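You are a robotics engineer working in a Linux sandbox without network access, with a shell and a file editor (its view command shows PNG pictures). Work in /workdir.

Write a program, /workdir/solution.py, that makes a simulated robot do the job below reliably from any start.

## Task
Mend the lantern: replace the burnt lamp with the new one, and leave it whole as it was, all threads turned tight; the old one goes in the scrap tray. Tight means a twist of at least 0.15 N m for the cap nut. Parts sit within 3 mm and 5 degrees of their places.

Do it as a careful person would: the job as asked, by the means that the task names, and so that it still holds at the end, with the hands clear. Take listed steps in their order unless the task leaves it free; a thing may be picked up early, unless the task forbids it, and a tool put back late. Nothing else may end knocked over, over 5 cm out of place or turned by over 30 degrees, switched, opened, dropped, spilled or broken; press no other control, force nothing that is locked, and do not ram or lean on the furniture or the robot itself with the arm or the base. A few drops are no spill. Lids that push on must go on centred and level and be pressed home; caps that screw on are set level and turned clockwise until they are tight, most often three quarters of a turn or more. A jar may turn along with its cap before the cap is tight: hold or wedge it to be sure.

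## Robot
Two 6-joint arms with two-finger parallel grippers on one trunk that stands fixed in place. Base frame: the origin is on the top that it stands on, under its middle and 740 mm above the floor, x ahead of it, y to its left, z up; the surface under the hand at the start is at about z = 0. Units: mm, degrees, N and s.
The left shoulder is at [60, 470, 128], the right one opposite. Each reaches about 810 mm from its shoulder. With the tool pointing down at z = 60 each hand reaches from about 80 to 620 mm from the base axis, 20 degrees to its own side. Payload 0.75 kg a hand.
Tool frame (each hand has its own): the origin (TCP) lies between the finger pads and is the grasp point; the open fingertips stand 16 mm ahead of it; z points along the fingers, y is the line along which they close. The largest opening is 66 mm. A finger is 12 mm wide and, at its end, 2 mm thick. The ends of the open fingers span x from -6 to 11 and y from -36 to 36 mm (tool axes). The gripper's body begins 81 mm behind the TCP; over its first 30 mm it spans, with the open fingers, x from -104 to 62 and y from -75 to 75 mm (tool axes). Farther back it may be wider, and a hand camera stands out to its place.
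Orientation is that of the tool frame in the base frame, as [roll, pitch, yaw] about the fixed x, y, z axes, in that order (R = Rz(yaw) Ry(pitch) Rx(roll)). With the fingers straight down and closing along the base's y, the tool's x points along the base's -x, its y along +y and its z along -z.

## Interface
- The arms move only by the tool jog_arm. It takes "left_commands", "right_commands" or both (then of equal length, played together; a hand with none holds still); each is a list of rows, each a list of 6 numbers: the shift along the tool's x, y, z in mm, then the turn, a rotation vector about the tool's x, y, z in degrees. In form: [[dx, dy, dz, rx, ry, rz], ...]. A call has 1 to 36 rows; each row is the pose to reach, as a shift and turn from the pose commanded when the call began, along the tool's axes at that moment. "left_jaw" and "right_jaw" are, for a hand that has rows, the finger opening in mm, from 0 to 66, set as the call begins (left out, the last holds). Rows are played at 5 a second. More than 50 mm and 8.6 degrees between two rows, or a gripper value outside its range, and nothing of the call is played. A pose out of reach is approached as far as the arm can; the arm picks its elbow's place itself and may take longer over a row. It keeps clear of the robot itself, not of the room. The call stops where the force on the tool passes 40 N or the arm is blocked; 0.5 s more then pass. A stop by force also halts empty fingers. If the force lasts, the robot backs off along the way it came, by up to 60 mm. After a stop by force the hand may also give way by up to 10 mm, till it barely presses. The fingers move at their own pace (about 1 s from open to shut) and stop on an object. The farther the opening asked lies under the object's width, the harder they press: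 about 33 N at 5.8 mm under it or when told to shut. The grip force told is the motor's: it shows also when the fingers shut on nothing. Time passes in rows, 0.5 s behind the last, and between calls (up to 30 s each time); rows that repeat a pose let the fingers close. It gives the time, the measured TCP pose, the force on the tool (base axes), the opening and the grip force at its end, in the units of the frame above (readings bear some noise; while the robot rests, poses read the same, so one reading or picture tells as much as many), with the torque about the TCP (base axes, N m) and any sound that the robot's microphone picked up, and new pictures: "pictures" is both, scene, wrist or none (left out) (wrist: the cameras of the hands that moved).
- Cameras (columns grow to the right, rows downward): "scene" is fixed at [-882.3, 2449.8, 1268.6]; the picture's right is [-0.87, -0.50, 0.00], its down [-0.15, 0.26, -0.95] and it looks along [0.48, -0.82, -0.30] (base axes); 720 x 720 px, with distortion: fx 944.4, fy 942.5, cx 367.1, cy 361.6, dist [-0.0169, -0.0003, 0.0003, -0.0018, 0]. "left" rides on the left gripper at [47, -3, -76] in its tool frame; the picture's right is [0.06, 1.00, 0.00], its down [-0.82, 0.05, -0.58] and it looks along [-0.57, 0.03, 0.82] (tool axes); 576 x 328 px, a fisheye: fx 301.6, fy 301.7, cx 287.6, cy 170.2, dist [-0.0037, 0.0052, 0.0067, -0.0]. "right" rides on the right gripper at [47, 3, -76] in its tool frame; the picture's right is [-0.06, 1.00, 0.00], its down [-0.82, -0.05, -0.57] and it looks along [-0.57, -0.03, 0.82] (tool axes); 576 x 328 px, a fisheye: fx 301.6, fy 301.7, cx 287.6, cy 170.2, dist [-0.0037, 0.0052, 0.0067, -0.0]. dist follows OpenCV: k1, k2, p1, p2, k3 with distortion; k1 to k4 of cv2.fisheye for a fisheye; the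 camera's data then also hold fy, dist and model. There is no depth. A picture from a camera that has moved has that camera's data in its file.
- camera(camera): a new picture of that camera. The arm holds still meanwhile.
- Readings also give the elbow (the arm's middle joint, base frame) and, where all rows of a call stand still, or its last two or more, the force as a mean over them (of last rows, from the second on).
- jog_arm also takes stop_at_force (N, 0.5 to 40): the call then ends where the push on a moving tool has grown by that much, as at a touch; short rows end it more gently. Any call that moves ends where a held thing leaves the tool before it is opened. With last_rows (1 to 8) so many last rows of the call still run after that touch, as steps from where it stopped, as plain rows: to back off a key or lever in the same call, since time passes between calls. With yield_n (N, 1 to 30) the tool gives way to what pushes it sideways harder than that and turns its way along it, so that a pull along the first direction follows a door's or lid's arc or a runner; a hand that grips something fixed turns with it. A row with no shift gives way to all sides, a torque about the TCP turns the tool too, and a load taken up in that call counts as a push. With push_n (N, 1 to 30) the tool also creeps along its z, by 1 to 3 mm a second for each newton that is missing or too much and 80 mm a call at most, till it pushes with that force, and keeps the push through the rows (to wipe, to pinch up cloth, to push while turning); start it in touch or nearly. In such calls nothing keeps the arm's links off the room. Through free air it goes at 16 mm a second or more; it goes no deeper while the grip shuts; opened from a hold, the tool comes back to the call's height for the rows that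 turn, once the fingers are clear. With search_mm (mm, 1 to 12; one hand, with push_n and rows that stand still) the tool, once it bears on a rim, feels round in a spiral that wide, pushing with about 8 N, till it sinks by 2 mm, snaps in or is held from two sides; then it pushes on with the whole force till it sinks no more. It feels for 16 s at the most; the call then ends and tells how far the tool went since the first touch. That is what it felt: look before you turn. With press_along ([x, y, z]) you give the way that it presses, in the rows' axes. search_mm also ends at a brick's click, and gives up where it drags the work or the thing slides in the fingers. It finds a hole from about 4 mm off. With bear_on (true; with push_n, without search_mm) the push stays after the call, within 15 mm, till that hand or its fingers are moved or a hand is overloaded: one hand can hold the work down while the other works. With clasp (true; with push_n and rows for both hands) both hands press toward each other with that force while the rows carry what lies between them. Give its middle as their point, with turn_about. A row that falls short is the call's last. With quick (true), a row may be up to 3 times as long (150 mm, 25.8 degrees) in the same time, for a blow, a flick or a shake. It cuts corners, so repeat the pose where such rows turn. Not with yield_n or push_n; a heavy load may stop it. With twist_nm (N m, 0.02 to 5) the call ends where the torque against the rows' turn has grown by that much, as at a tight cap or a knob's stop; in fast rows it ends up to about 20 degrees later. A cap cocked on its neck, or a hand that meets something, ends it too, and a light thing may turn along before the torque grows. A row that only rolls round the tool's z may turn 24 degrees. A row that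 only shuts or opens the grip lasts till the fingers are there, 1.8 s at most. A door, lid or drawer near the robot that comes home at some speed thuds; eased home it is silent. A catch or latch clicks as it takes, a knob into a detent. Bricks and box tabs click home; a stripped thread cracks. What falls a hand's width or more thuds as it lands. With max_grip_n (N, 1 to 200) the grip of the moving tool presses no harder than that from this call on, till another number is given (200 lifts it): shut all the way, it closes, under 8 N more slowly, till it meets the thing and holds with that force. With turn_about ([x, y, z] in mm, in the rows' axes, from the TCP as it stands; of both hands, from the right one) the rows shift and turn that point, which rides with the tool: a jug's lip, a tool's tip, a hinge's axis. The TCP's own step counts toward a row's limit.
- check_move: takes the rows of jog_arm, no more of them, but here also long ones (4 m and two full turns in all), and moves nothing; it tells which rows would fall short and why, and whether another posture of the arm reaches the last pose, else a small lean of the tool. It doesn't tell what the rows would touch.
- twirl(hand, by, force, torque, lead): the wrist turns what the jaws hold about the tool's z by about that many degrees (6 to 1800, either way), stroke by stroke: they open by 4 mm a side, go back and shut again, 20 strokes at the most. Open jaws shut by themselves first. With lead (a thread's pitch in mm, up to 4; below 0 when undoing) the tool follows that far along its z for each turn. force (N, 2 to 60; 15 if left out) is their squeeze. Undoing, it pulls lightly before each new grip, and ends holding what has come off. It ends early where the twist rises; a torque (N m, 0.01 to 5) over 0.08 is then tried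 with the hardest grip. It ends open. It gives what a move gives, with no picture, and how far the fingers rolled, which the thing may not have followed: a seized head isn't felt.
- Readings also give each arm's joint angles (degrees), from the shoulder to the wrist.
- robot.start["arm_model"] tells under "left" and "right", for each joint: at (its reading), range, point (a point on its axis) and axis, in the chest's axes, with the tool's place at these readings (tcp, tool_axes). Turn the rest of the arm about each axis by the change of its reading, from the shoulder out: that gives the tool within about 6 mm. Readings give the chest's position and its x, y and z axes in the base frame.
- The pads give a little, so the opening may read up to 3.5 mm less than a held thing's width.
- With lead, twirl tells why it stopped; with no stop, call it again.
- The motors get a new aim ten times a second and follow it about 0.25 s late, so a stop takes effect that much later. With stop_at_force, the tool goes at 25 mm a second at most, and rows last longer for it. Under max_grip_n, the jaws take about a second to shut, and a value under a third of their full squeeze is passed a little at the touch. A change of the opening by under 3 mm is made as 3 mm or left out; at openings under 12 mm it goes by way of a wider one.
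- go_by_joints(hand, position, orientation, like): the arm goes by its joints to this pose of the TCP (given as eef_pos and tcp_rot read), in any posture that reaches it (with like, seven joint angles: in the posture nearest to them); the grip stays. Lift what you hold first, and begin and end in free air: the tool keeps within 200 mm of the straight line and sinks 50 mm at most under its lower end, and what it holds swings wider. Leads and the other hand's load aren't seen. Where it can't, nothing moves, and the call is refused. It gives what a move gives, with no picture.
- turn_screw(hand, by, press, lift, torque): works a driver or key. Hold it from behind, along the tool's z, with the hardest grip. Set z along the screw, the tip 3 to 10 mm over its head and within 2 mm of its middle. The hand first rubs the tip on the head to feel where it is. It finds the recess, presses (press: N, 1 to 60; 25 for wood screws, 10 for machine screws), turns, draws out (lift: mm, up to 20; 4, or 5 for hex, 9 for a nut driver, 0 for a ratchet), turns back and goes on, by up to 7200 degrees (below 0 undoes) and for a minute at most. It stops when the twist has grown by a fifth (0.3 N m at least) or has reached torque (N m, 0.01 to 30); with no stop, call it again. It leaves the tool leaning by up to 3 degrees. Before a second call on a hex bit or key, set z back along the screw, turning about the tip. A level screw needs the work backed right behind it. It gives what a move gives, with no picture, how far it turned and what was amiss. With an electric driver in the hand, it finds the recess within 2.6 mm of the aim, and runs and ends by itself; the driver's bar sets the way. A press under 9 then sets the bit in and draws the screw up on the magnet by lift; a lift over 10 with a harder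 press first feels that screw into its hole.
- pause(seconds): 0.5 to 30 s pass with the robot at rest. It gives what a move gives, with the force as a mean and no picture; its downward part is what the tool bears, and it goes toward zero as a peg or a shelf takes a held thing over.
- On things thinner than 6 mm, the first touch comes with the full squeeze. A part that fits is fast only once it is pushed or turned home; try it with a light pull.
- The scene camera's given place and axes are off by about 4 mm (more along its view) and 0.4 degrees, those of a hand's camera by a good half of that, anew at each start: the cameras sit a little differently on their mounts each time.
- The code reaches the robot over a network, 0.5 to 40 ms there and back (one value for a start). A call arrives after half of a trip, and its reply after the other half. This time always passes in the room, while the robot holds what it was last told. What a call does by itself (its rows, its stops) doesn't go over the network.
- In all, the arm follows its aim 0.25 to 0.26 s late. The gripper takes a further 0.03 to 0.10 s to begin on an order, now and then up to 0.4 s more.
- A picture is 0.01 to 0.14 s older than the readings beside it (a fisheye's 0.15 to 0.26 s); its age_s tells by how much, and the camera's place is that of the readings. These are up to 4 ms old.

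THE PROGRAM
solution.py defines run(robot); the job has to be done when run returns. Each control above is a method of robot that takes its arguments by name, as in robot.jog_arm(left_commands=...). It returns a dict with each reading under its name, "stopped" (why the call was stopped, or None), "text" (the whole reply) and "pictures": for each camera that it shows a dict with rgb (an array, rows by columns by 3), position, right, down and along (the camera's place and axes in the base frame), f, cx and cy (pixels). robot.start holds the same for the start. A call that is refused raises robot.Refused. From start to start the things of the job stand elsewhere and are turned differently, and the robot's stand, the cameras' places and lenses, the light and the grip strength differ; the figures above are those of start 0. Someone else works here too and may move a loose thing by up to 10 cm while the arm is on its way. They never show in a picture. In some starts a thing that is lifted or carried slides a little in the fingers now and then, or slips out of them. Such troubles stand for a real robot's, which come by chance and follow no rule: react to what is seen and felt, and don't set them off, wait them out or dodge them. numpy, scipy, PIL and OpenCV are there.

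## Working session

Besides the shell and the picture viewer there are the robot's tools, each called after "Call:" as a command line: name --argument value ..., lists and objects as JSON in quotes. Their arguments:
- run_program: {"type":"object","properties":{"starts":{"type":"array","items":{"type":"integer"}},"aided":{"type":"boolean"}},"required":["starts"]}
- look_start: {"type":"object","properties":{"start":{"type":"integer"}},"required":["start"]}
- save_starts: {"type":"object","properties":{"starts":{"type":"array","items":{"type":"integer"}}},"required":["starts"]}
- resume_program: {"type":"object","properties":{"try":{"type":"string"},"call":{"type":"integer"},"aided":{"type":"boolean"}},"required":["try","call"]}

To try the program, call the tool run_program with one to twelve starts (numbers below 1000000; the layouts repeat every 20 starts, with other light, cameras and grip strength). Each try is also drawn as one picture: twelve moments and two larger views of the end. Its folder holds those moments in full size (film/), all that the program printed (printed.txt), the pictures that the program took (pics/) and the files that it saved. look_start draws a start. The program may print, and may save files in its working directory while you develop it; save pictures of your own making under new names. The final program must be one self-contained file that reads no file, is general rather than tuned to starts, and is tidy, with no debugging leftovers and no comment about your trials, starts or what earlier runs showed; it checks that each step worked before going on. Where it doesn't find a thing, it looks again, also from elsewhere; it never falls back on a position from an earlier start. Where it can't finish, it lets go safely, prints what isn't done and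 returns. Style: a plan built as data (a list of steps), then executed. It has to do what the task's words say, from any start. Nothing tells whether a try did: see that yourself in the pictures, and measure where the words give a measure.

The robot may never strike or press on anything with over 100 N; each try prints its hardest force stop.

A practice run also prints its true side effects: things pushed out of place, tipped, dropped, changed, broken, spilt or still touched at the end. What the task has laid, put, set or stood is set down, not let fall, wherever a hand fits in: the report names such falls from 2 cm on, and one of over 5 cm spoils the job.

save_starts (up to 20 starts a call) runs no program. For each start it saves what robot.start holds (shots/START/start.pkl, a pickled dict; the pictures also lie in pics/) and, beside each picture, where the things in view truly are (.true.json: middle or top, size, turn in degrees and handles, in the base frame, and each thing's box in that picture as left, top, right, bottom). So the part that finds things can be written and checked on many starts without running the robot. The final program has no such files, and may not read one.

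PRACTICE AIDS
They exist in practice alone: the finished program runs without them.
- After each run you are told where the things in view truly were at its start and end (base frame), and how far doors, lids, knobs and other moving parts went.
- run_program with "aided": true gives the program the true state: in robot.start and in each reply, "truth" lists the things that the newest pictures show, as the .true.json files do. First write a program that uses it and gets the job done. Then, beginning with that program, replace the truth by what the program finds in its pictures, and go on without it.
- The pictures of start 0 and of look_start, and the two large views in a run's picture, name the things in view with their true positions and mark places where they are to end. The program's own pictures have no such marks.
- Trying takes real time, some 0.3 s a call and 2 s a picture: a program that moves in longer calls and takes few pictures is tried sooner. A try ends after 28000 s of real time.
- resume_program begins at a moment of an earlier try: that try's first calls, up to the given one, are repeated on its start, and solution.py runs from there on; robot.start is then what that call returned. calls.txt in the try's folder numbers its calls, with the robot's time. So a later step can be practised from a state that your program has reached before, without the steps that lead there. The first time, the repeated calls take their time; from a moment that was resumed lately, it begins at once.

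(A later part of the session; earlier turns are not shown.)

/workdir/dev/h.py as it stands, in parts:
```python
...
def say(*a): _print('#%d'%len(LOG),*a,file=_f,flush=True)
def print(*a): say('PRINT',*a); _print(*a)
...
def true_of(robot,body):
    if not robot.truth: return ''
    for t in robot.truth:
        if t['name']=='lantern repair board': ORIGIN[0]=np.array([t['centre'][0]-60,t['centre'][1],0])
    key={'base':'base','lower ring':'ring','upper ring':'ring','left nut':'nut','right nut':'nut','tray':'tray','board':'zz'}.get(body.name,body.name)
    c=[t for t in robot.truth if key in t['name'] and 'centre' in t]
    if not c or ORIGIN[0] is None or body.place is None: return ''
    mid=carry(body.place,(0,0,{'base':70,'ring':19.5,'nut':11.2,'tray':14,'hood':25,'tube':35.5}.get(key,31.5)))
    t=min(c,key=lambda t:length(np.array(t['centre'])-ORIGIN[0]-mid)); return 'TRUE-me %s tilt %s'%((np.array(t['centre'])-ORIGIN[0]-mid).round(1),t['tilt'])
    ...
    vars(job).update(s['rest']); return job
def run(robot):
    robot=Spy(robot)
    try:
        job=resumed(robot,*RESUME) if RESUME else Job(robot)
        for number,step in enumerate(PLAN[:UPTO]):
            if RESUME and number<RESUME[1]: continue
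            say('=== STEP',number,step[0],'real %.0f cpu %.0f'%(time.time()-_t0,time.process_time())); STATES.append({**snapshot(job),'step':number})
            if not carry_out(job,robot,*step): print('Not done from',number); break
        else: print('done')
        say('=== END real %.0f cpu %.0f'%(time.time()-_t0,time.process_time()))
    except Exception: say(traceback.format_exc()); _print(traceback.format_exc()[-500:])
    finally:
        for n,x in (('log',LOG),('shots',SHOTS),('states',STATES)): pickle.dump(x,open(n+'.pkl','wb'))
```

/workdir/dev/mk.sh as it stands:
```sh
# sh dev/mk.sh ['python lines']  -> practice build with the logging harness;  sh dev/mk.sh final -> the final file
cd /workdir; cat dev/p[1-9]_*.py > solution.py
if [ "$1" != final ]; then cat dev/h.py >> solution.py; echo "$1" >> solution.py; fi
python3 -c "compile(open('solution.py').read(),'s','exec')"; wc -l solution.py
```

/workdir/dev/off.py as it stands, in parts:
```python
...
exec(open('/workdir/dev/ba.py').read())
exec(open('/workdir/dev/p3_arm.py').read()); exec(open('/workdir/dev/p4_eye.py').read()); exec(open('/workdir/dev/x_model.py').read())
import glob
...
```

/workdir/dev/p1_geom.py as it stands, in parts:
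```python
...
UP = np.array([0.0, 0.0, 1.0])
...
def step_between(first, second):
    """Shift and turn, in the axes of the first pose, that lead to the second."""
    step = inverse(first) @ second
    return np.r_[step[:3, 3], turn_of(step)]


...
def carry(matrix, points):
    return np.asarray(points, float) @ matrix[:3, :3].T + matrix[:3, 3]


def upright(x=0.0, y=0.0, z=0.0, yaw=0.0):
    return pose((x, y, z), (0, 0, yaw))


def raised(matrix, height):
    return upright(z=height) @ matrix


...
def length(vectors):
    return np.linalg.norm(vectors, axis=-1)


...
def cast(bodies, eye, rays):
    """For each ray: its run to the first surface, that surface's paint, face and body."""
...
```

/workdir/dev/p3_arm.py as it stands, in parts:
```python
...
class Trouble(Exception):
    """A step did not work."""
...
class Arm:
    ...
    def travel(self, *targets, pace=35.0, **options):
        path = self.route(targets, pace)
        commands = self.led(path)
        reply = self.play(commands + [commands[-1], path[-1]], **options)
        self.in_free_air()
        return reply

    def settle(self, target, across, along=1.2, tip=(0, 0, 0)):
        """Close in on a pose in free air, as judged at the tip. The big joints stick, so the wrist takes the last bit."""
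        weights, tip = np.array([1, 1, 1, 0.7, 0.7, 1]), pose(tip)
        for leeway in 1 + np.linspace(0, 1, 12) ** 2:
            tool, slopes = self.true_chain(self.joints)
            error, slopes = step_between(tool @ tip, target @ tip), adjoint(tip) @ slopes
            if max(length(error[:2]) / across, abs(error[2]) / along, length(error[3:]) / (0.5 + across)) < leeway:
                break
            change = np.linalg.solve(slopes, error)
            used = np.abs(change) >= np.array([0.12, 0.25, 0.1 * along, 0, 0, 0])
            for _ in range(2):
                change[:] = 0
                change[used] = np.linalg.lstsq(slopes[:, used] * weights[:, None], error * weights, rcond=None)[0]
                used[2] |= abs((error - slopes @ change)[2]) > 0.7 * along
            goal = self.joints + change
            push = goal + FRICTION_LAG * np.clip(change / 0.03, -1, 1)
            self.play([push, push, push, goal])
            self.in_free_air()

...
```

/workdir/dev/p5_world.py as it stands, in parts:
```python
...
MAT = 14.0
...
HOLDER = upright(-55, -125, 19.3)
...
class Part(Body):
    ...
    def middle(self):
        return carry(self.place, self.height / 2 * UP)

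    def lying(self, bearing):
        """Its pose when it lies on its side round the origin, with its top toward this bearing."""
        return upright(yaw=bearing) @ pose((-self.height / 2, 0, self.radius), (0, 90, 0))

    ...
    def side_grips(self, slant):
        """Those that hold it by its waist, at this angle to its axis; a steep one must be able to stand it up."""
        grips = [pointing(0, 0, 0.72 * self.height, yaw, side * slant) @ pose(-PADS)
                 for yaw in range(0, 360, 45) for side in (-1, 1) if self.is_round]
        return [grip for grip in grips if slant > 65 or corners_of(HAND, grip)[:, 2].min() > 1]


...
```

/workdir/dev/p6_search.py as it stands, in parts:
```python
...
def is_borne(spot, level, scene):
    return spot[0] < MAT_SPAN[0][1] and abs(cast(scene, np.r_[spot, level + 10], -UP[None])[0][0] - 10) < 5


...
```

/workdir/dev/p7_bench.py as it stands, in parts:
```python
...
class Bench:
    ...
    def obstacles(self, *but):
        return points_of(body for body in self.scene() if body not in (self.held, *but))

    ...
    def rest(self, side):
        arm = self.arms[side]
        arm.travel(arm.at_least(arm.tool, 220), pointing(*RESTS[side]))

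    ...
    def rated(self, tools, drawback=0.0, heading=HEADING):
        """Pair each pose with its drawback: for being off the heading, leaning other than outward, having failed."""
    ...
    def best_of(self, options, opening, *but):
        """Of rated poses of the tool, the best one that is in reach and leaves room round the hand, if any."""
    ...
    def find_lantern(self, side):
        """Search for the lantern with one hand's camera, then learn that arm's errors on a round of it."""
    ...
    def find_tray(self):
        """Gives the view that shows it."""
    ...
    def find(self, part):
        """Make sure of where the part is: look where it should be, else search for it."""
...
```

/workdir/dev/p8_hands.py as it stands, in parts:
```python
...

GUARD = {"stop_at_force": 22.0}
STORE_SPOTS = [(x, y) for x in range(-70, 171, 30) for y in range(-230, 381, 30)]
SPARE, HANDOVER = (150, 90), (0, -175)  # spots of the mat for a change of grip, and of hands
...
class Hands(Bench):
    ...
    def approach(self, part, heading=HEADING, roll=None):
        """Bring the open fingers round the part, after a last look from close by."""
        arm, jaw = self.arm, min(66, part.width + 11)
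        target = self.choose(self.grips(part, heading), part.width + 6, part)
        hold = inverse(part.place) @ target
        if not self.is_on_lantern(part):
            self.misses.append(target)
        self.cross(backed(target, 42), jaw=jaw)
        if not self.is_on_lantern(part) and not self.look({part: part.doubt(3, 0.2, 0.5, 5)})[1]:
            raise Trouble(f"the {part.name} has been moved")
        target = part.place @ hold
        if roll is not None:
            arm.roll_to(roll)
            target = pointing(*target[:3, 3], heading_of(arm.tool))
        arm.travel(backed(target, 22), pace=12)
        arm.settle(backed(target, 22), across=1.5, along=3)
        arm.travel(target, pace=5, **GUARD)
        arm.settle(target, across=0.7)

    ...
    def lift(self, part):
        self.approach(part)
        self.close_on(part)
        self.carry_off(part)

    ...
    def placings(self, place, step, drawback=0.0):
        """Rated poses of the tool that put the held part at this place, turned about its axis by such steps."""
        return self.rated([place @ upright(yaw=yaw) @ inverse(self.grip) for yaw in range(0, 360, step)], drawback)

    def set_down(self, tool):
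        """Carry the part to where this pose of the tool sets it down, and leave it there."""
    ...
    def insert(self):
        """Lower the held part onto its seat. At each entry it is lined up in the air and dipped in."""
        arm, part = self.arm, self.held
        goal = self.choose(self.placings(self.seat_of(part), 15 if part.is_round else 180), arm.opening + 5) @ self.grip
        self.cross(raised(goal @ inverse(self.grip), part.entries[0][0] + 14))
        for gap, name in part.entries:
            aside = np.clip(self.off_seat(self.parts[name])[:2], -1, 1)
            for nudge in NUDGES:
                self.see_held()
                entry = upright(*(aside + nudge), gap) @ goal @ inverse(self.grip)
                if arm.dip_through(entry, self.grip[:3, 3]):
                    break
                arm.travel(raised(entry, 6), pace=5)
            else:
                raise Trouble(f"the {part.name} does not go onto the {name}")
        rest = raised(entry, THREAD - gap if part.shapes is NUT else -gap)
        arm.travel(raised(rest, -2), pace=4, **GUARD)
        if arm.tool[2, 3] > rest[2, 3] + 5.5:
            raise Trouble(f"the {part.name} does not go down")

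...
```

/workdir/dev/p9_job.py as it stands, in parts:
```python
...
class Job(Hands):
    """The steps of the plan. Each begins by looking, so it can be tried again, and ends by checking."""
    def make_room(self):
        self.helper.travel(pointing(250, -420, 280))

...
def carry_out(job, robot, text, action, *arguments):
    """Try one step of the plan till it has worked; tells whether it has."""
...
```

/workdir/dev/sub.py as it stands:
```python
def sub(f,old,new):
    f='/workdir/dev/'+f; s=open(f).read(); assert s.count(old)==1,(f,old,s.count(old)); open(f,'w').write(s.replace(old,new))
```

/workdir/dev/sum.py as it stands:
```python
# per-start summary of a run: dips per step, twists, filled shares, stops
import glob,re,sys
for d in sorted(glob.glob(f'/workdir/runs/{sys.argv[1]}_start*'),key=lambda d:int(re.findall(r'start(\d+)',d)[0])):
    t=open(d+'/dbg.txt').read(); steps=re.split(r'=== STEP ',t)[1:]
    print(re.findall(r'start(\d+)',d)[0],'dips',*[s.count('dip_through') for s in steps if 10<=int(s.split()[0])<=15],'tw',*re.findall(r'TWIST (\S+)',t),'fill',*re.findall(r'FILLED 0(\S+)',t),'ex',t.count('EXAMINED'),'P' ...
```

```bash
cd /workdir; mkdir -p dev/bak028 && cp dev/p*.py dev/h.py dev/bak028/; python3 dev/sum.py 028; awk '/=== STEP 10/,/=== STEP 11/' runs/028_start27/dbg.txt | cut -c1-170 | head -90
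```

```text
15 dips 1 2 2 1 1 1 tw 0.31 0.34 fill .000 .134 .133 ex 1 P 1 heard pop snap
21 dips 1 2 5 1 1 1 tw 0.29 0.34 fill .000 .154 .155 ex 1 P 1 heard pop snap
22 dips 1 2 2 1 1 2 tw 0.29 0.36 fill .000 .135 .133 ex 0 P 0 heard pop snap
23 dips 1 2 3 1 1 1 tw 0.29 0.30 fill .000 .134 .132 ex 0 P 0 heard pop snap
24 dips 1 2 5 1 1 1 tw 0.32 0.28 fill .000 .134 .137 ex 0 P 0 heard pop snap
25 dips 1 2 2 1 1 1 tw 0.29 0.33 fill .000 .132 .132 ex 1 P 1 heard pop snap
26 dips 1 2 2 1 1 1 tw 0.31 0.32 fill .000 .133 .128 ex 0 P 0 heard pop snap
27 dips 1 2 2 1 1 1 tw 0.28 0.31 fill .000 .138 .134 ex 0 P 2 heard pop snap
28 dips 1 2 2 1 1 1 tw 0.37 0.30 fill .000 .131 .132 ex 0 P 0 heard pop snap
29 dips 1 2 2 1 1 1 tw 0.30 0.29 fill .000 .137 .133 ex 0 P 0 heard pop snap
30 dips 1 2 2 1 1 1 tw 0.28 0.31 fill .000 .133 .133 ex 1 P 1 heard pop snap
31 dips 1 2 3 1 1 1 tw 0.29 0.34 fill .000 .134 .134 ex 0 P 0 heard pop snap
#352 === STEP 10 push the new lamp in real 885 cpu 33
#353 travel l t 570.7 [  1.2  17.9 162.4   0.4   0.1 -90.2] F [4.2, -8.3, 1.2] Tz 0.02 w 65.6 0.1 q6 -31
#355 look 59 l [ 0.  -0.  -0.1 -0.  -0.   0. ] board 0.79
#355       base 0.82 [-0.8  0.9  0.1  0.2 -0.1 -0.1] 
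#355       lower ring 0.89 [-0.8  1.  45.1  0.1  0.1  0.3] 
#357 travel l t 574.2 [-62.6 -94.6 166.9  -0.1  -0.  -90.3] F [-0.1, -1.4, 1.2] Tz -0.02 w 65.6 0.1 q6 -19
#359 look 60 l [-0.  -0.  -0.1  0.  -0.   0. ] board 0.85
#359 look 61 l [-0. -0.  0. -0.  0.  0.] 
#359       new lamp 0.85 [ -55.2 -124.6   19.3    0.    -0.3   -0. ] 
#362 travel l t 577.1 [ -54.6 -128.8  121.4   -0.    -0.9  -90.1] F [0.0, -0.5, -1.3] Tz 0.01 w 33.6 0.1 q6 -19
#364 look 62 l [-0.1 -0.  -0.1  0.  -0.  -0. ] board 0.76
#364       new lamp 0.88 [ -55.  -124.3   19.3    0.1   -0.6   -0. ] 
#365 travel l t 579.3 [ -55.8 -126.1   97.3    0.2   -1.3  -90.1] F [2.3, -6.8, -0.8] Tz -0.03 w 33.6 0.1 q6 -19
#370 settle 5 [-1.1 -0.1  0.4  0.2 -0.5 -0.1]
#371    >> jog_arm stopped in row 7 (left hand): the force on the tool changed by as much as was asked; the commanded pose now lies on the row's line, as far along as the
#371 PRINT push the new lamp in: the left arm stopped: stopped in row 7 (left hand): the force on the tool changed by as much as was asked; the commanded pose now lies on
#372 ease_to l t 589.1 [ -55.7 -126.3   81.1    0.2   -1.5  -90.1] F [-0.4, 0.2, -1.9] Tz 0.0 w 33.6 0.0 q6 -19
#373 ease_to l t 590.2 [ -55.7 -126.3   81.2    0.2   -1.4  -90.1] F [0.1, 1.1, -2.5] Tz 0.0 w 33.6 0.1 q6 -19
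#375 travel l t 592.0 [ -55.7 -126.2  112.7    0.2   -1.3  -90. ] F [2.8, -9.7, 3.3] Tz 0.01 w 33.6 0.1 q6 -18
#376 travel l t 594.8 [  2.1  20.8 162.4   0.4  -0.3 -89.7] F [7.1, -10.6, 1.2] Tz 0.0 w 65.6 0.1 q6 -31
#378 look 63 l [-0.  -0.2 -0.   0.  -0.   0. ] board 0.79
#378       base 0.82 [-0.9  1.   0.1  0.2 -0.1 -0.1] 
#378       lower ring 0.90 [-0.8  1.  45.1  0.1  0.1  0.3] 
#380 travel l t 598.3 [-63.8 -93.9 166.6  -0.    0.1 -90.2] F [-4.8, 14.0, -4.8] Tz -0.01 w 65.6 0.0 q6 -19
#382 look 64 l [ 0.1 -0.  -0.1  0.   0.  -0. ] board 0.84
#382 look 65 l [ 0. -0.  0. -0.  0.  0.] 
#382       new lamp 0.90 [ -55.5 -124.2   19.3    0.2   -0.7   -0. ] 
#385 travel l t 602.7 [ -54.9 -127.6  130.9    0.    -0.6  -45.4] F [0.3, -1.4, 1.6] Tz 0.04 w 33.6 0.1 q6 26
#387 look 66 l [-0.4  0.4  0.1 -0.1 -0.1 -0. ] board 0.87
#387       new lamp 0.85 [ -55.7 -123.9   19.3    0.3   -0.5    0. ] 
#388 travel l t 605.4 [ -55.6 -125.9   95.5    0.7   -1.7  -45.3] F [1.3, -5.8, 0.0] Tz 0.02 w 33.6 0.0 q6 26
#392 settle 4 [ 0.   0.   0.   0.1 -0.1 -0.1]
#393    >> jog_arm stopped in row 5 (left hand): the force on the tool changed by as much as was asked; the commanded pose now lies on the row's line, as far along as the
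#393 PRINT push the new lamp in: the left arm stopped: stopped in row 5 (left hand): the force on the tool changed by as much as was asked; the commanded pose now lies on
#394 ease_to l t 613.5 [ -54.  -125.3   80.6    0.5   -1.1  -45.2] F [5.1, -16.4, 0.2] Tz 0.0 w 33.6 0.1 q6 26
#395 ease_to l t 614.6 [ -54.2 -125.2   76.     0.4   -1.   -45.1] F [6.0, -18.4, 0.0] Tz 0.0 w 33.6 0.1 q6 26
#397 travel l t 616.4 [ -55.5 -125.1  108.     0.3   -0.8  -45.3] F [3.8, -13.6, 3.6] Tz 0.0 w 33.6 0.0 q6 26
#398 travel l t 620.0 [ -2.   20.9 166.6   0.1   0.4 -89.5] F [3.6, -5.5, -1.2] Tz 0.01 w 65.6 0.0 q6 -30
#400 look 67 l [-0.  -0.1 -0.1 -0.  -0.   0. ] board 0.82
#400       base 0.84 [-1.   1.   0.2  0.2 -0.2 -0.1] 
#400       lower ring 0.94 [-0.9  1.1 45.2  0.2  0.2  0.4] 
#402 travel l t 623.5 [-64.  -92.8 170.2  -0.2   0.2 -90.5] F [-3.7, 10.8, -4.1] Tz -0.01 w 65.6 0.0 q6 -19
#404 look 68 l [-0. -0. -0.  0. -0. -0.] board 0.85
#404 look 69 l [-0. -0.  0. -0. -0. -0.] 
#404       new lamp 0.90 [ -55.4 -124.3   19.3    0.3   -0.7   -0. ] 
#407 travel l t 628.3 [ -57.5 -128.1  118.4    0.3   -1.5 -135.2] F [4.5, -12.5, -1.1] Tz 0.02 w 33.6 0.1 q6 -64
#409 look 70 l [ 0.1  0.1 -0.1 -0.   0.   0. ] board 0.68
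#409       new lamp 0.78 [ -54.9 -124.1   19.3    0.1   -0.6   -0. ] 
#410 travel l t 630.5 [ -57.1 -126.1  105.1    0.    -0.8 -135.1] F [3.9, -12.6, 0.8] Tz -0.03 w 33.6 0.1 q6 -63
#411 travel l t 632.7 [ -58.  -125.3   83.     0.2   -1.1 -135.1] F [-2.2, 4.6, -2.7] Tz -0.02 w 33.6 0.1 q6 -63
#414 settle 3 [ 0.   0.3 -1.1  0.1 -0.2 -0.1]
#415 grip l t 638.2 [ -56.7 -125.9   83.3   -0.    -0.8 -135.2] F [1.1, -2.1, 0.4] Tz -0.02 w 21.6 32.3 q6 -63
#416 travel l t 640.4 [ -58.  -125.9  106.1   -0.1   -0.8 -135.2] F [0.0, -1.9, 0.8] Tz 0.03 w 21.6 32.7 q6 -63
#418 look 71 l [-0. -0.  0.  0. -0. -0.] 
#418       new lamp 0.81 [ -55.5 -124.8   42.9   -0.9    0.    -0.1] 
#418    grip [   2.2   -0.2   -3.    -0.     1.  -135.2]
#420 travel l t 645.9 [ -1.8  -2.1 120.9   1.1   0.3 -90.2] F [3.4, -5.5, 0.7] Tz -0.03 w 21.6 33.1 q6 -30
#422 look 72 l [ 0. -0. -0.  0.  0.  0.] 
#422       new lamp 0.66 [-2.4 -0.6 57.9  0.5  0.5 45. ] 
#422    grip [   2.1   -0.2   -3.    -0.2    0.7 -135.2]
#423 travel l t 648.3 [ -1.3  -0.  109.2   0.8  -0.3 -90.1] F [-2.0, 3.9, -2.3] Tz -0.04 w 21.6 32.9 q6 -30
#430 settle 7 [-0.2  0.4 -0.1 -0.1  0.  -0.1]
#431 dip_through l t 659.5 [ -0.7  -1.  102.    0.8  -0.4 -90.3] F [-0.3, -1.4, 3.8] Tz 0.01 w 21.6 33.2 q6 -30
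#432 travel l t 661.1 [ -0.6  -1.6  98.4   0.5   0.  -90.3] F [2.3, -3.3, 7.2] Tz 0.02 w 21.6 32.9 q6 -30
#433 ease_to l t 662.2 [ -0.5  -1.6  98.5   0.5   0.  -90.3] F [1.6, -4.4, 6.6] Tz 0.0 w 21.6 32.8 q6 -30
#434 ease_to l t 663.3 [ -0.5  -1.6  98.4   0.5   0.  -90.3] F [1.3, -1.6, 9.4] Tz -0.02 w 21.6 33.5 q6 -30
#435 ease_to l t 664.5 [ -0.5  -1.5  98.3   0.5   0.1 -90.3] F [3.6, -5.4, 16.0] Tz -0.01 w 21.6 33.2 q6 -30
#436    >> jog_arm heard: snap
#436 ease_to l t 665.6 [ -0.6  -1.4  98.1   0.4   0.1 -90.2] F [2.9, -1.0, 17.9] Tz -0.02 w 21.6 33.2 q6 -30
#437 ease_to l t 666.7 [ -0.6  -1.2  97.2   0.5   0.  -90.2] F [-2.0, 4.5, -2.6] Tz 0.0 w 21.6 32.8 q6 -30
#438 grip l t 668.5 [ -0.6  -1.2  97.3   0.5   0.  -90.2] F [-0.9, 1.9, -0.8] Tz -0.03 w 32.4 0.1 q6 -30
#440 travel l t 670.3 [ -0.8  -1.4 127.1   0.4   0.2 -90.3] F [0.6, -2.2, -0.5] Tz -0.01 w 32.4 0.0 q6 -30
#441 travel l t 672.0 [  0.8  18.5 163.2   0.1  -0.1 -89.9] F [3.6, -6.1, 0.6] Tz 0.03 w 65.6 0.1 q6 -31
#443 look 73 l [-0.  -0.  -0.2 -0.  -0.  -0. ] board 0.78
#443       base 0.82 [-0.8  1.1  0.2  0.2 -0.2 -0.2] 
#443       lower ring 0.91 [-0.7  1.  45.1  0.1  0.1  0.3] 
#443       new lamp 0.75 [-1.1  1.3 34.8  0.6 -0.1 -0.1] 
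#443 === STEP 11 put the tube back real 1013 cpu 37
```

View /workdir/runs/028_start21/film.png

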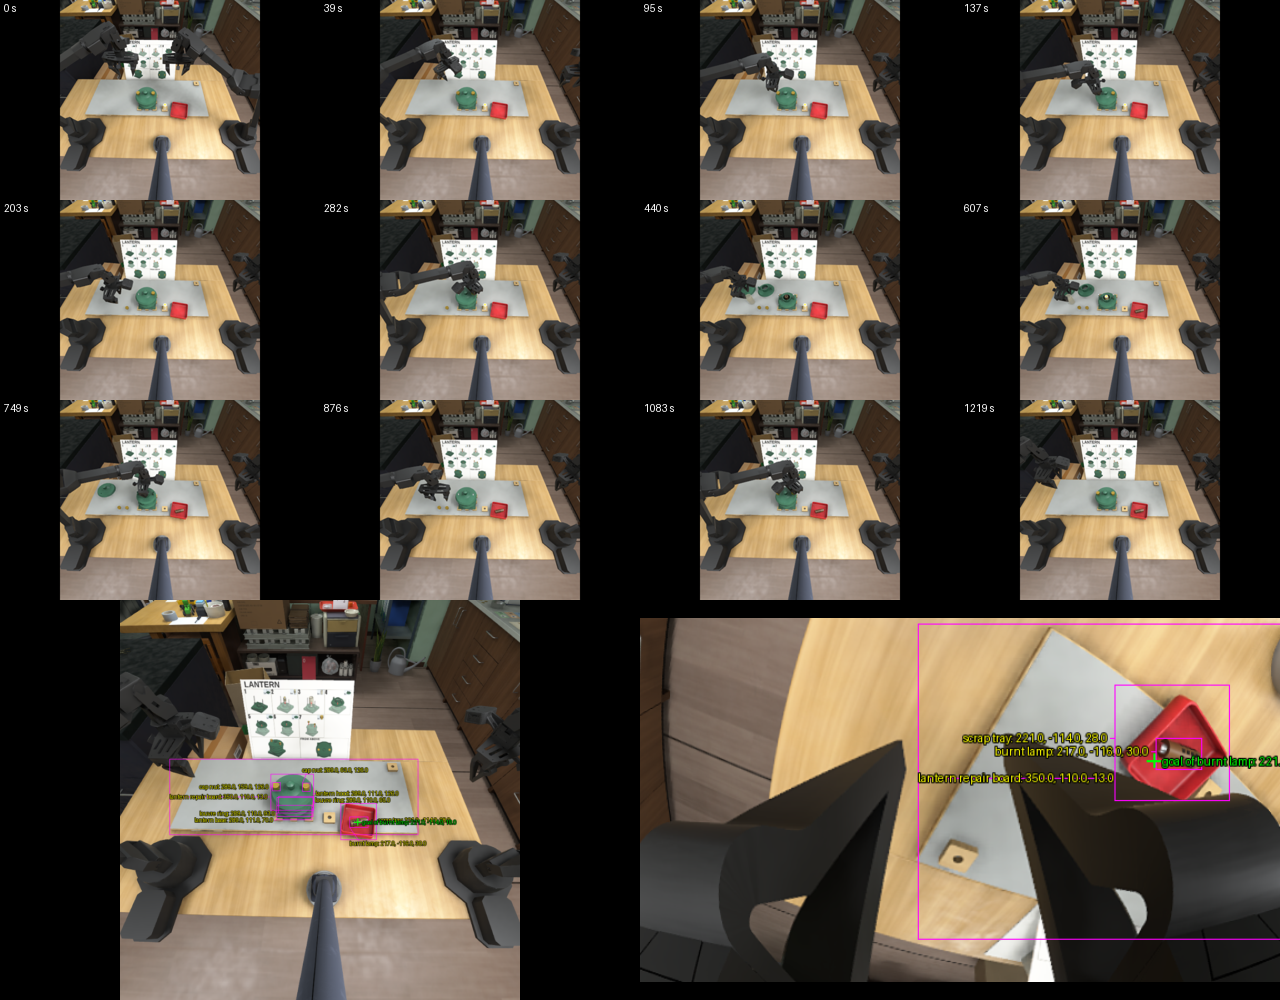

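```bash
cd /workdir && python3 - <<'E'
import pickle,glob,numpy as np
for d in sorted(glob.glob('runs/02[68]_start*')):
    L=pickle.load(open(d+'/log.pkl','rb')); prev=None; rows=[]
    for i,(n,k,r) in enumerate(L):
        if 'stop_at_force' in k:
            dF=np.array(r['left_contact_force'])-prev
            rows.append(np.linalg.norm(dF))
            if r['stopped']: print('   STOP',i+1,prev,r['left_contact_force'],len(k['left_commands']))
        if 'left_contact_force' in r: prev=np.array(r['left_contact_force'])
    F=np.array([r['left_contact_force'] for n,k,r in L if 'left_contact_force' in r]); G=np.array([r['right_contact_force'] for n,k,r in L if 'left_contact_force' in r])
    print(d[5:],'guarded max dF %.0f'%max(rows),'max|F| left %.0f right %.0f'%(np.linalg.norm(F,axis=1).max(),np.linalg.norm(G,axis=1).max()))
E
for s in 15 21 25 30; do echo "-- $s"; grep -A32 "PRINT.*left the tool" runs/028_start$s/dbg.txt | grep -v "look " | cut -c1-140 | head -16; grep EXAMINED runs/028_start$s/dbg.txt; done
```

```text
026_start0 guarded max dF 15 max|F| left 29 right 18
026_start1 guarded max dF 15 max|F| left 17 right 19
026_start10 guarded max dF 17 max|F| left 27 right 18
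026_start13 guarded max dF 13 max|F| left 21 right 18
026_start15 guarded max dF 16 max|F| left 17 right 19
026_start16 guarded max dF 10 max|F| left 16 right 21
026_start17 guarded max dF 16 max|F| left 16 right 18
026_start18 guarded max dF 12 max|F| left 14 right 19
026_start19 guarded max dF 13 max|F| left 21 right 20
026_start20 guarded max dF 14 max|F| left 17 right 19
026_start3 guarded max dF 17 max|F| left 19 right 19
026_start9 guarded max dF 11 max|F| left 19 right 20
028_start15 guarded max dF 17 max|F| left 18 right 19
028_start21 guarded max dF 11 max|F| left 23 right 22
028_start22 guarded max dF 10 max|F| left 21 right 21
028_start23 guarded max dF 9 max|F| left 17 right 18
028_start24 guarded max dF 14 max|F| left 16 right 18
028_start25 guarded max dF 19 max|F| left 22 right 19
028_start26 guarded max dF 11 max|F| left 18 right 18
   STOP 371 [-3.3 10.4 -4.3] [-0.5, 1.9, -2.1] 8
   STOP 393 [ 0.1  1.5 -0.4] [4.1, -12.6, 1.1] 8
028_start27 guarded max dF 19 max|F| left 23 right 18
028_start28 guarded max dF 13 max|F| left 27 right 18
028_start29 guarded max dF 12 max|F| left 25 right 19
028_start30 guarded max dF 9 max|F| left 16 right 18
028_start31 guarded max dF 14 max|F| left 24 right 18
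-- 15
#473 PRINT put the upper ring back: the left arm stopped: stopped in row 11 (left hand): the held thing left the tool; the commanded pose is
#474 ease_to l t 720.1 [108.5 180.8  88.9   0.9   0.1 -89.9] F [3.2, -0.6, 0.9] Tz -0.02 w 0.0 21.7 q6 -63
#475 ease_to l t 721.3 [108.4 180.8  88.9   0.9   0.1 -89.9] F [0.7, -0.3, 0.4] Tz 0.0 w 0.0 21.7 q6 -63
#476 grip l t 722.6 [108.4 180.8  88.8   0.9   0.1 -89.9] F [0.7, -0.6, 1.1] Tz -0.03 w 10.9 0.0 q6 -63
#478 travel l t 724.4 [107.4 181.4 116.4   1.4  -0.1 -90. ] F [-2.0, 0.3, -2.0] Tz 0.03 w 10.9 0.0 q6 -64
#479 travel l t 727.5 [ -0.3  22.2 163.4  -0.   -0.6 -90.1] F [-3.9, 6.0, -3.7] Tz -0.08 w 65.9 0.2 q6 -35
#481       base 0.85 [-0.9  1.1  0.3  0.2 -0.2 -0.1] 
#481       lower ring 0.94 [-0.6  0.7 45.1  0.2  0.2 -0.3] 
#481       new lamp 0.99 [-0.6  0.6 33.6  0.  -0.  -0.1] 
#481       tube 0.86 [-0.9  1.2 40.8  0.2  0.  -0.2] 
#483 travel l t 732.3 [105.3 273.8 228.5   0.3   0.2 -89.7] F [-6.5, 2.0, -4.7] Tz -0.01 w 65.9 0.1 q6 -76
#485 GUESSES [106.5 185.3  14.    0.    0.   -0. ]
#487 travel l t 735.6 [108.4 223.1 167.3  -0.4   0.2 -89.6] F [3.5, -2.2, 3.2] Tz 0.0 w 65.9 0.1 q6 -69
#489       upper ring 0.91 [107.  184.1  13.8   0.1   0.1   0.1] 
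#489       upper ring 0.91 [107.  184.1  13.8   0.1   0.1   0.1] 
#489       upper ring 0.15 [107.1 180.6  -0.   -0.   -0.2   0. ] 
#493 EXAMINED upper ring [107.3 184.1  13.9  -0.   -0.    0.3] 
-- 21
#595 PRINT screw the left nut tight: the left arm stopped: stopped in row 7 (left hand): the held thing left the tool; the commanded pose is
#596 ease_to l t 855.3 [-55.1 139.3  59.9  -0.2   0.5 -90.1] F [0.0, -0.2, -0.1] Tz 0.04 w 0.0 25.9 q6 -37
#597 ease_to l t 856.4 [-55.2 139.3  59.9  -0.2   0.5 -90.1] F [1.4, -1.1, -0.6] Tz 0.03 w 0.0 26.0 q6 -37
#598 grip l t 857.8 [-55.  139.4  59.9  -0.2   0.4 -90.1] F [0.3, -0.4, -0.8] Tz 0.01 w 10.9 0.0 q6 -37
#600 travel l t 859.5 [-55.3 140.   89.5  -0.3   0.3 -90.1] F [-0.6, 1.1, -1.4] Tz 0.01 w 10.9 0.1 q6 -37
#601 travel l t 862.2 [  0.   70.  168.8   0.8  -0.9 -89.8] F [-0.8, 0.8, -4.5] Tz 0.01 w 65.9 0.1 q6 -37
#603       base 0.53 [-0.9  0.7  0.3  0.2 -0.1 -0. ] 
#603       hood 0.95 [ -0.8   0.9 101.4   0.2  -0.    0.8] 
#605 travel l t 866.4 [-54.8 228.9 228.9  -0.   -0.  -89.8] F [2.0, -2.7, 0.9] Tz 0.02 w 65.9 0.0 q6 -52
#607 GUESSES [-55.8 132.1   0.    0.    0.   -0. ]
#609 travel l t 869.8 [-55.6 142.5 162.8   0.3  -0.2 -90. ] F [-0.3, 0.6, -2.5] Tz 0.05 w 65.9 0.1 q6 -38
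#611       left nut 0.83 [-56.  134.4   0.    0.    0.    0. ] 
#611       left nut 0.69 [-56.2 138.8  14.    0.    0.1   0. ] 
#611       left nut 0.34 [-55.9 129.7  22.1  -0.   -0.    0. ] 
#611       left nut 0.34 [-55.9 129.8  22.2  -0.   -0.2   0. ] 
#611       left nut 0.79 [-56.1 135.9  36.1  -0.   -0.    0. ] 
#615 EXAMINED left nut [-55.9 138.8  14.   -0.1   0.1  -0. ] 
-- 25
#542 PRINT put the hood back: the left arm stopped: stopped in row 9 (left hand): the held thing left the tool; the commanded pose is now th
#543 ease_to l t 793.2 [108.5 337.4  81.2  -0.    0.1 -83.8] F [1.7, -0.3, 1.9] Tz -0.03 w 0.0 25.8 q6 -72
#544 ease_to l t 794.3 [108.4 337.4  81.2  -0.1   0.2 -83.8] F [0.9, 0.4, 1.1] Tz 0.01 w 0.0 25.7 q6 -72
#545 grip l t 795.6 [108.7 338.1  81.3  -0.    0.  -83.9] F [0.2, 0.3, 1.0] Tz 0.02 w 11.1 0.1 q6 -72
#547 travel l t 797.3 [108.2 338.2 109.9   0.1  -0.1 -83.8] F [2.1, -0.2, -0.4] Tz 0.03 w 11.1 0.0 q6 -72
#548 travel l t 801.5 [ -0.3  20.9 159.8  -0.4  -0.9 -90.3] F [-3.7, 5.9, -2.3] Tz -0.02 w 65.9 0.0 q6 -31
#550       base 0.73 [-0.9  0.9  0.3  0.3 -0.1  0.1] 
#550       new lamp 0.86 [-0.4  0.6 33.6  0.  -0.   0. ] 
#550       tube 0.94 [ 0.2  0.4 40.7  0.5 -0.3 -0.2] 
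#550       upper ring 0.89 [ 0.3  0.2 73.1  0.2  0.1  0.2] 
#552 travel l t 807.4 [105.2 430.  226.2   0.7   0.5 -90. ] F [-0.1, 0.3, -0.6] Tz 0.0 w 65.9 0.1 q6 -93
#554 GUESSES [107.7 340.9  14.    0.    0.   -0. ] [-228.2  412.6    0.     0.     0.    -0. ]
#556 travel l t 810.5 [107.1 381.5 165.4   0.1   0.1 -90. ] F [2.4, 0.3, 2.1] Tz -0.03 w 65.9 0.0 q6 -85
#558       hood 0.88 [108.3 339.3  14.2   0.2   0.   -1.4] 
#558       hood 0.98 [108.3 339.4  14.4   0.2   0.   62.4] 
#558       hood 0.00 [108.1 333.3   0.    0.   -0.   -0. ] 
#562 EXAMINED hood [107.8 338.8  14.4  -0.   -0.   62.5] 
-- 30
#440 PRINT put the upper ring back: the left arm stopped: stopped in row 12 (left hand): the held thing left the tool; the commanded pose is
#441 ease_to l t 666.1 [109.8 184.2  92.1   0.3  -0.3 -89.7] F [0.9, -0.2, 0.8] Tz -0.02 w 0.0 15.3 q6 -62
#442 ease_to l t 667.2 [109.8 184.2  92.1   0.3  -0.3 -89.7] F [0.9, -0.4, 1.0] Tz 0.0 w 0.0 14.7 q6 -62
#443 grip l t 668.5 [109.4 183.2  92.1   0.4  -0.1 -89.8] F [-0.4, -0.6, -0.4] Tz 0.01 w 11.0 0.1 q6 -62
#445 travel l t 670.3 [108.3 183.7 121.4   0.6  -0.1 -89.8] F [-5.8, 3.9, -1.6] Tz 0.0 w 11.0 0.1 q6 -62
#446 travel l t 673.5 [ -1.9  20.3 163.3  -0.3  -0.3 -90.1] F [-3.2, 4.1, -3.1] Tz 0.01 w 65.6 0.1 q6 -34
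#448       base 0.83 [-0.8  1.1  0.3  0.2 -0.2  0.1] 
#448       lower ring 0.93 [-0.2  1.  45.1  0.2  0.1 -0.4] 
#448       new lamp 0.96 [-0.5  0.7 33.6  0.  -0.  -0.1] 
#448       tube 0.90 [-0.5  1.4 41.   0.6 -0.1 -0.4] 
#450 travel l t 678.2 [109.  276.4 226.9   0.5   0.2 -89.9] F [-1.1, 0.9, -1.5] Tz -0.02 w 65.6 0.2 q6 -76
#452 GUESSES [108.1 186.   14.    0.    0.   -0. ]
#454 travel l t 681.5 [108.1 224.2 164.7   0.2   0.1 -90.1] F [1.6, -1.0, 1.2] Tz 0.0 w 65.6 0.1 q6 -68
#456       upper ring 0.89 [108.4 184.8  14.    0.2   0.1   0.4] 
#456       upper ring 0.89 [108.3 184.8  14.    0.2   0.1   0.4] 
#456       upper ring 0.12 [108.6 180.6   0.   -0.    0.1   0.3] 
#460 EXAMINED upper ring [108.5 184.7  13.8   0.1   0.1   0.4] 
```

```bash
cd /workdir && awk '/=== STEP 13/,/=== STEP 14/' runs/028_start25/dbg.txt | grep -E "hood|look|grip" | cut -c1-120 | head -60; cat dev/v.py | head -30
```

```text
#526 === STEP 13 put the hood back real 1181 cpu 40
#529 look 92 l [-0.  -0.  -0.1 -0.   0.  -0. ] board 0.79
#533 look 93 l [-0.1  0.1 -0.2  0.1  0.  -0. ] board 0.73
#533 look 94 l [ 0.  -0.1  0.1 -0.  -0.  -0. ] 
#533       hood 0.98 [107.5 338.9  14.2   0.3   0.1  61.2] 
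#533 look 95 l [ 0. -0.  0. -0. -0. -0.] 
#533       hood 0.98 [107.5 338.9  14.3   0.3   0.1  61.2] 
#537 look 96 l [ 0.1 -0.   0.   0.   0.   0. ] board 0.71
#537       hood 0.99 [107.6 339.1  14.4   0.2  -0.   61.1] 
#541 grip l t 790.0 [108.  337.2  56.4  -0.1   0.2 -84. ] F [3.3, -0.5, 0.5] Tz -0.03 w 24.6 33.1 q6 -72
#542 PRINT put the hood back: the left arm stopped: stopped in row 9 (left hand): the held thing left the tool; the comm
#545 grip l t 795.6 [108.7 338.1  81.3  -0.    0.  -83.9] F [0.2, 0.3, 1.0] Tz 0.02 w 11.1 0.1 q6 -72
#550 look 97 l [-0. -0. -0. -0.  0.  0.] board 0.79
#554 look 98 l [-0.3  0.5  0.3  0.  -0.   0. ] board 0.70
#558 look 99 l [-0.1  0.  -0.   0.  -0.  -0. ] board 0.74
#558 look 100 l [ 0. -0.  0.  0. -0. -0.] 
#558       hood 0.88 [108.3 339.3  14.2   0.2   0.   -1.4] 
#558 look 101 l [ 0. -0.  0.  0. -0. -0.] 
#558       hood 0.98 [108.3 339.4  14.4   0.2   0.   62.4] 
#558 look 102 l [ 0. -0. -0.  0. -0. -0.] 
#558       hood 0.00 [108.1 333.3   0.    0.   -0.   -0. ] 
#558 look 103 l [-0. -0.  0.  0.  0.  0.] 
#558       hood 0.00 [108.1 333.3   0.    0.   -0.   -0. ] 
#562 look 104 l [-0.2 -0.2  0.2  0.1 -0.1 -0. ] board 0.82
#562 look 105 l [0. 0. 0. 0. 0. 0.] 
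#562       hood 0.99 [107.8 338.8  14.4  -0.   -0.   62.5] 
#562 look 106 l [ 0.  0. -0. -0.  0.  0.] 
#562       hood 0.99 [107.8 338.8  14.4  -0.   -0.   62.5] 
#562 look 107 l [ 0. -0. -0.  0.  0.  0.] 
#562       hood 0.00 [108.8 332.9   0.    0.1  -0.    0. ] 
#562 look 108 l [ 0. -0.  0.  0.  0.  0.] 
#562       hood 0.12 [109.7 331.4   0.1  -0.1   0.4  -0.2] 
#562 look 109 l [-0. -0.  0.  0. -0. -0.] 
#562       hood 0.58 [108.8 333.8   8.2  -5.6  -9.5   0.9] 
#562 look 110 l [-0.  0.  0. -0. -0. -0.] 
#562       hood 0.99 [107.9 338.7  14.4  -0.1  -0.1  62.5] 
#562 EXAMINED hood [107.8 338.8  14.4  -0.   -0.   62.5] 
#566 look 111 l [-0.   0.1 -0.1  0.  -0.  -0. ] board 0.64
#566       hood 1.00 [108.  339.3  14.4   0.1  -0.1  62.4] 
#571 grip l t 831.9 [108.6 337.2  56.5   0.    0.  -82.4] F [-0.3, -0.1, 0.0] Tz 0.04 w 24.6 32.6 q6 -70
#574 look 112 l [-0.  0.  0. -0. -0. -0.] 
#574       hood 1.00 [108.5 339.2  35.8   0.5  -0.1  62.8] 
#574 look 113 l [-0.  0.  0. -0. -0. -0.] 
#574       hood 1.00 [108.5 339.2  35.8   0.5  -0.1  62.8] 
#574    grip [   2.3    0.1    0.2    0.1   -0.1 -144.9]
#578 look 114 l [-0. -0. -0.  0. -0. -0.] 
#578       hood 0.96 [ -0.5   2.8 124.5  -0.1  -1.   -0.3] 
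#578 look 115 l [-0. -0. -0.  0. -0. -0.] 
#578       hood 0.96 [ -0.5   2.8 124.5  -0.1  -1.   -0.3] 
#578    grip [   2.2    0.1    0.2    0.1   -0.1 -144.6]
#596 grip l t 864.8 [  -3.7   -1.   143.7   -0.3    0.4 -144.6] F [-0.8, 0.9, 0.0] Tz -0.01 w 35.7 0.1 q6 -84
#601 look 116 l [-0.  -0.  -0.1 -0.  -0.  -0. ] board 0.80
#601       hood 0.98 [ -1.2   0.  101.6  -0.1  -0.   -0.1] 
# offline viewer:  python3 dev/v.py raw|fit SCALE RUN_startS:idx[,idx] ...
import glob,pickle,sys
exec(''.join(open(f).read() for f in sorted(glob.glob('/workdir/dev/p[1-9]_*.py'))))
np.set_printoptions(precision=2, suppress=True, linewidth=200)
_s=open('/workdir/dev/ba.py').read(); exec(_s[_s.index('def draw'):_s.index('def adjust')])
def shots(run):
    d=glob.glob(f'/workdir/runs/{run.replace("/","_start")}')[0]; S=pickle.load(open(d+'/shots.pkl','rb'))
    for s in S: s['dir']=d
    return S
def rebuild(s):
    v=View({**s['pic'],'rgb':cv2.imread(s['dir']+'/p%04d.png'%s['call'])[...,::-1]},s['place']); v.hide_fingers(s['mount'],s['opening'],3)
    W={'board':Body('board',BOARD,np.eye(4)),'tray':Body('tray',TRAY),**make_parts()}; W={k:b for k,b in W.items() if k=='board' or k in s['bodies']}
    for k,p in s['bodies'].items(): W[k].place=p
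    return v,W
def p6(T): return np.r_[T[:3,3],np.degrees(np.arcsin(np.clip(T[:2,2],-1,1)))*np.sign(T[2,2]),heading_of(T)].round(1)
if __name__=='__main__':
    mode,sc=sys.argv[1],float(sys.argv[2]); ims=[]
    for a in sys.argv[3:]:
        r,idx,*name=a.split(':'); S=shots(r)
        for i in map(int,idx.split(',')):
            v,W=rebuild(S[i]); crop=(carry(W[name[0]].place,(0,0,getattr(W[name[0]],'hold',0)*.75)),(400,400)) if name else None
            ims.append(draw(v,list(W.values()) if mode=='fit' else [],sc,crop,text=f'{r}:{i}'))
    sheet(ims,min(len(ims),1740//ims[0].shape[1]))
```

```bash
cd /workdir && cat > /tmp/e.py <<'E'
exec(open('/workdir/dev/sub.py').read())
sub('p6_search.py','abs(cast(scene, np.r_[spot, level + 10], -UP[None])[0][0] - 10) < 5','abs(cast(scene, np.r_[spot, level + 20], -UP[None])[0][0] - 20) < 5')
sub('p3_arm.py','''    def settle(self, target''','''    def feel_to(self, target, pace):
        """Go the last bit gently. Friction stops the arm too, so a stop counts only if it comes well short."""
        try:
            self.travel(target, pace=pace, stop_at_force=24.0)
        except Trouble:
            if step_between(self.tool, target)[2] > 7:
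                raise

    def settle(self, target''')
sub('p8_hands.py','GUARD = {"stop_at_force": 22.0}\n','')
sub('p8_hands.py','arm.travel(target, pace=5, **GUARD)','arm.feel_to(target, pace=5)')
sub('p8_hands.py','arm.travel(raised(rest, -2), pace=4, **GUARD)','arm.feel_to(raised(rest, -2), pace=4)')
sub('h.py','def run(robot):','''LAYS=0
def lay(job,name,rng):
    """Practice: set a part down gently on its side somewhere near, then forget where it is."""
    part=job.parts[name]; job.find(part); origin=part.middle[:2]
    def take(*slants):
        job.grips=lambda p,h=0: job.rated([p.place@g for s in slants for g in p.side_grips(s)])
        try: job.lift(part)
        finally: del job.grips
    def put(centre,radius,tries):
        o=job.obstacles(); o=o[o[:,2]>MAT+1,:2]
        for _ in range(tries):
            xy=centre+rng.uniform(-radius,radius,2); P=upright(*xy,MAT)@part.lying(rng.uniform(0,360)); pts=carry(P,part.points[::5])[:,:2]
            if pts[:,0].min()<-100 or pts[:,0].max()>215 or length(o[:,None]-pts).min()<8 or any(length(xy-q.place[:2,3])<q.radius for q in job.parts.values() if q is not part and q.place is not None): continue
            T=job.best_of(job.placings(P,15),min(66,job.arm.opening+11))
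            if T is not None: P=T@job.grip; job.set_down(T); part.place=P; say('LAID',name,xy,'top toward %.0f'%np.degrees(np.arctan2(P[1,2],P[0,2]))); return True
    take(45,35)
    if not put(origin,90,3):
        if not put(np.array((140,60)),30,100): raise Trouble('TEST no spot')
        job.find(part); take(90,80)
        if not put(origin,90,200): raise Trouble('TEST no spot')
    part.place,part.last_seen=None,origin
def run(robot):
    rng=np.random.default_rng(int(robot.start['pictures']['left']['rgb'].sum())); todo=rng.choice([10,11,14],LAYS,replace=False)''')
sub('h.py','''            if not carry_out(job,robot,*step): print''','''            if number in todo:
                try: lay(job,step[2],rng)
                except Trouble as e: print('TEST lay:',e); carry_out(job,robot,'TEST',Job.recover)
            if not carry_out(job,robot,*step): print''')
E
python3 /tmp/e.py; cat > dev/dry_lay.py <<'E'
if tray[1]==-260:
    h=open('/workdir/dev/h.py').read(); exec(h[h.index('def lay'):h.index('def run(robot):')]); say=print
    rng=np.random.default_rng(1); job=Job(R); job.make_room(); job.find_lantern('left'); job.find_lantern('right'); job.find_tray(); order=['new lamp','tube','upper ring','hood','left nut','right nut']; job.rest('left')
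    for trial in range(9):
        name=['new lamp','tube','left nut'][trial%3]; job.held=None; job.parts['burnt lamp'].place=None
        for n in order: q=job.parts[n]; q.place=q.seat if order.index(n)<order.index(name) else HOLDER if 'lamp' in n else upright(*q.store,MAT)
        out.clear()
        try: lay(job,name,rng)
        except Trouble as e: print(name,e,out)
E
python3 dev/dry.py dev/dry_lay.py; sh dev/mk.sh 'LAYS=2'
```

```text
new lamp TEST no spot ['-90/0/108', '-45/35/21']
tube TEST no spot ['-90/0/168', '-45/35/63']
left nut TEST no spot ['-90/0/113', '-90/35/21']
new lamp TEST no spot ['-90/0/108', '-45/35/21']
tube TEST no spot ['-90/0/168', '-45/35/63']
left nut TEST no spot ['-90/0/113', '-90/35/21']
new lamp TEST no spot ['-90/0/108', '-45/35/21']
tube TEST no spot ['-90/0/168', '-45/35/63']
left nut TEST no spot ['-90/0/113', '-90/35/21']
1895 solution.py
```

```bash
cd /workdir && sed -i 's/take(45,35)/take(55)/' dev/h.py && python3 dev/dry.py dev/dry_lay.py; sh dev/mk.sh 'LAYS=2'
```

```text
LAID new lamp [129.8  77.3] top toward 109
LAID new lamp [  16.  -138.9] top toward -148
LAID tube [-45.8 313.3] top toward 76
LAID left nut [130.5  62.6] top toward 71
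LAID left nut [34.3 93.8] top toward 92
LAID new lamp [116.6  42.2] top toward 102
new lamp the hand has no room there ['-90/0/108', '-45/55/19', '-90/0/129']
LAID tube [140.4  77.1] top toward 106
LAID tube [-34.4 246.2] top toward -21
LAID left nut [-80.2 165.5] top toward 137
LAID new lamp [112.8  40.5] top toward 69
LAID new lamp [  14.2 -158. ] top toward 8
LAID tube [113.9  33.1] top toward 76
LAID tube [-24.1 185.5] top toward -130
LAID left nut [122.8  76.7] top toward 100
left nut the hand has no room there ['-90/0/113', '-90/55/9', '-90/0/78']
1895 solution.py
```

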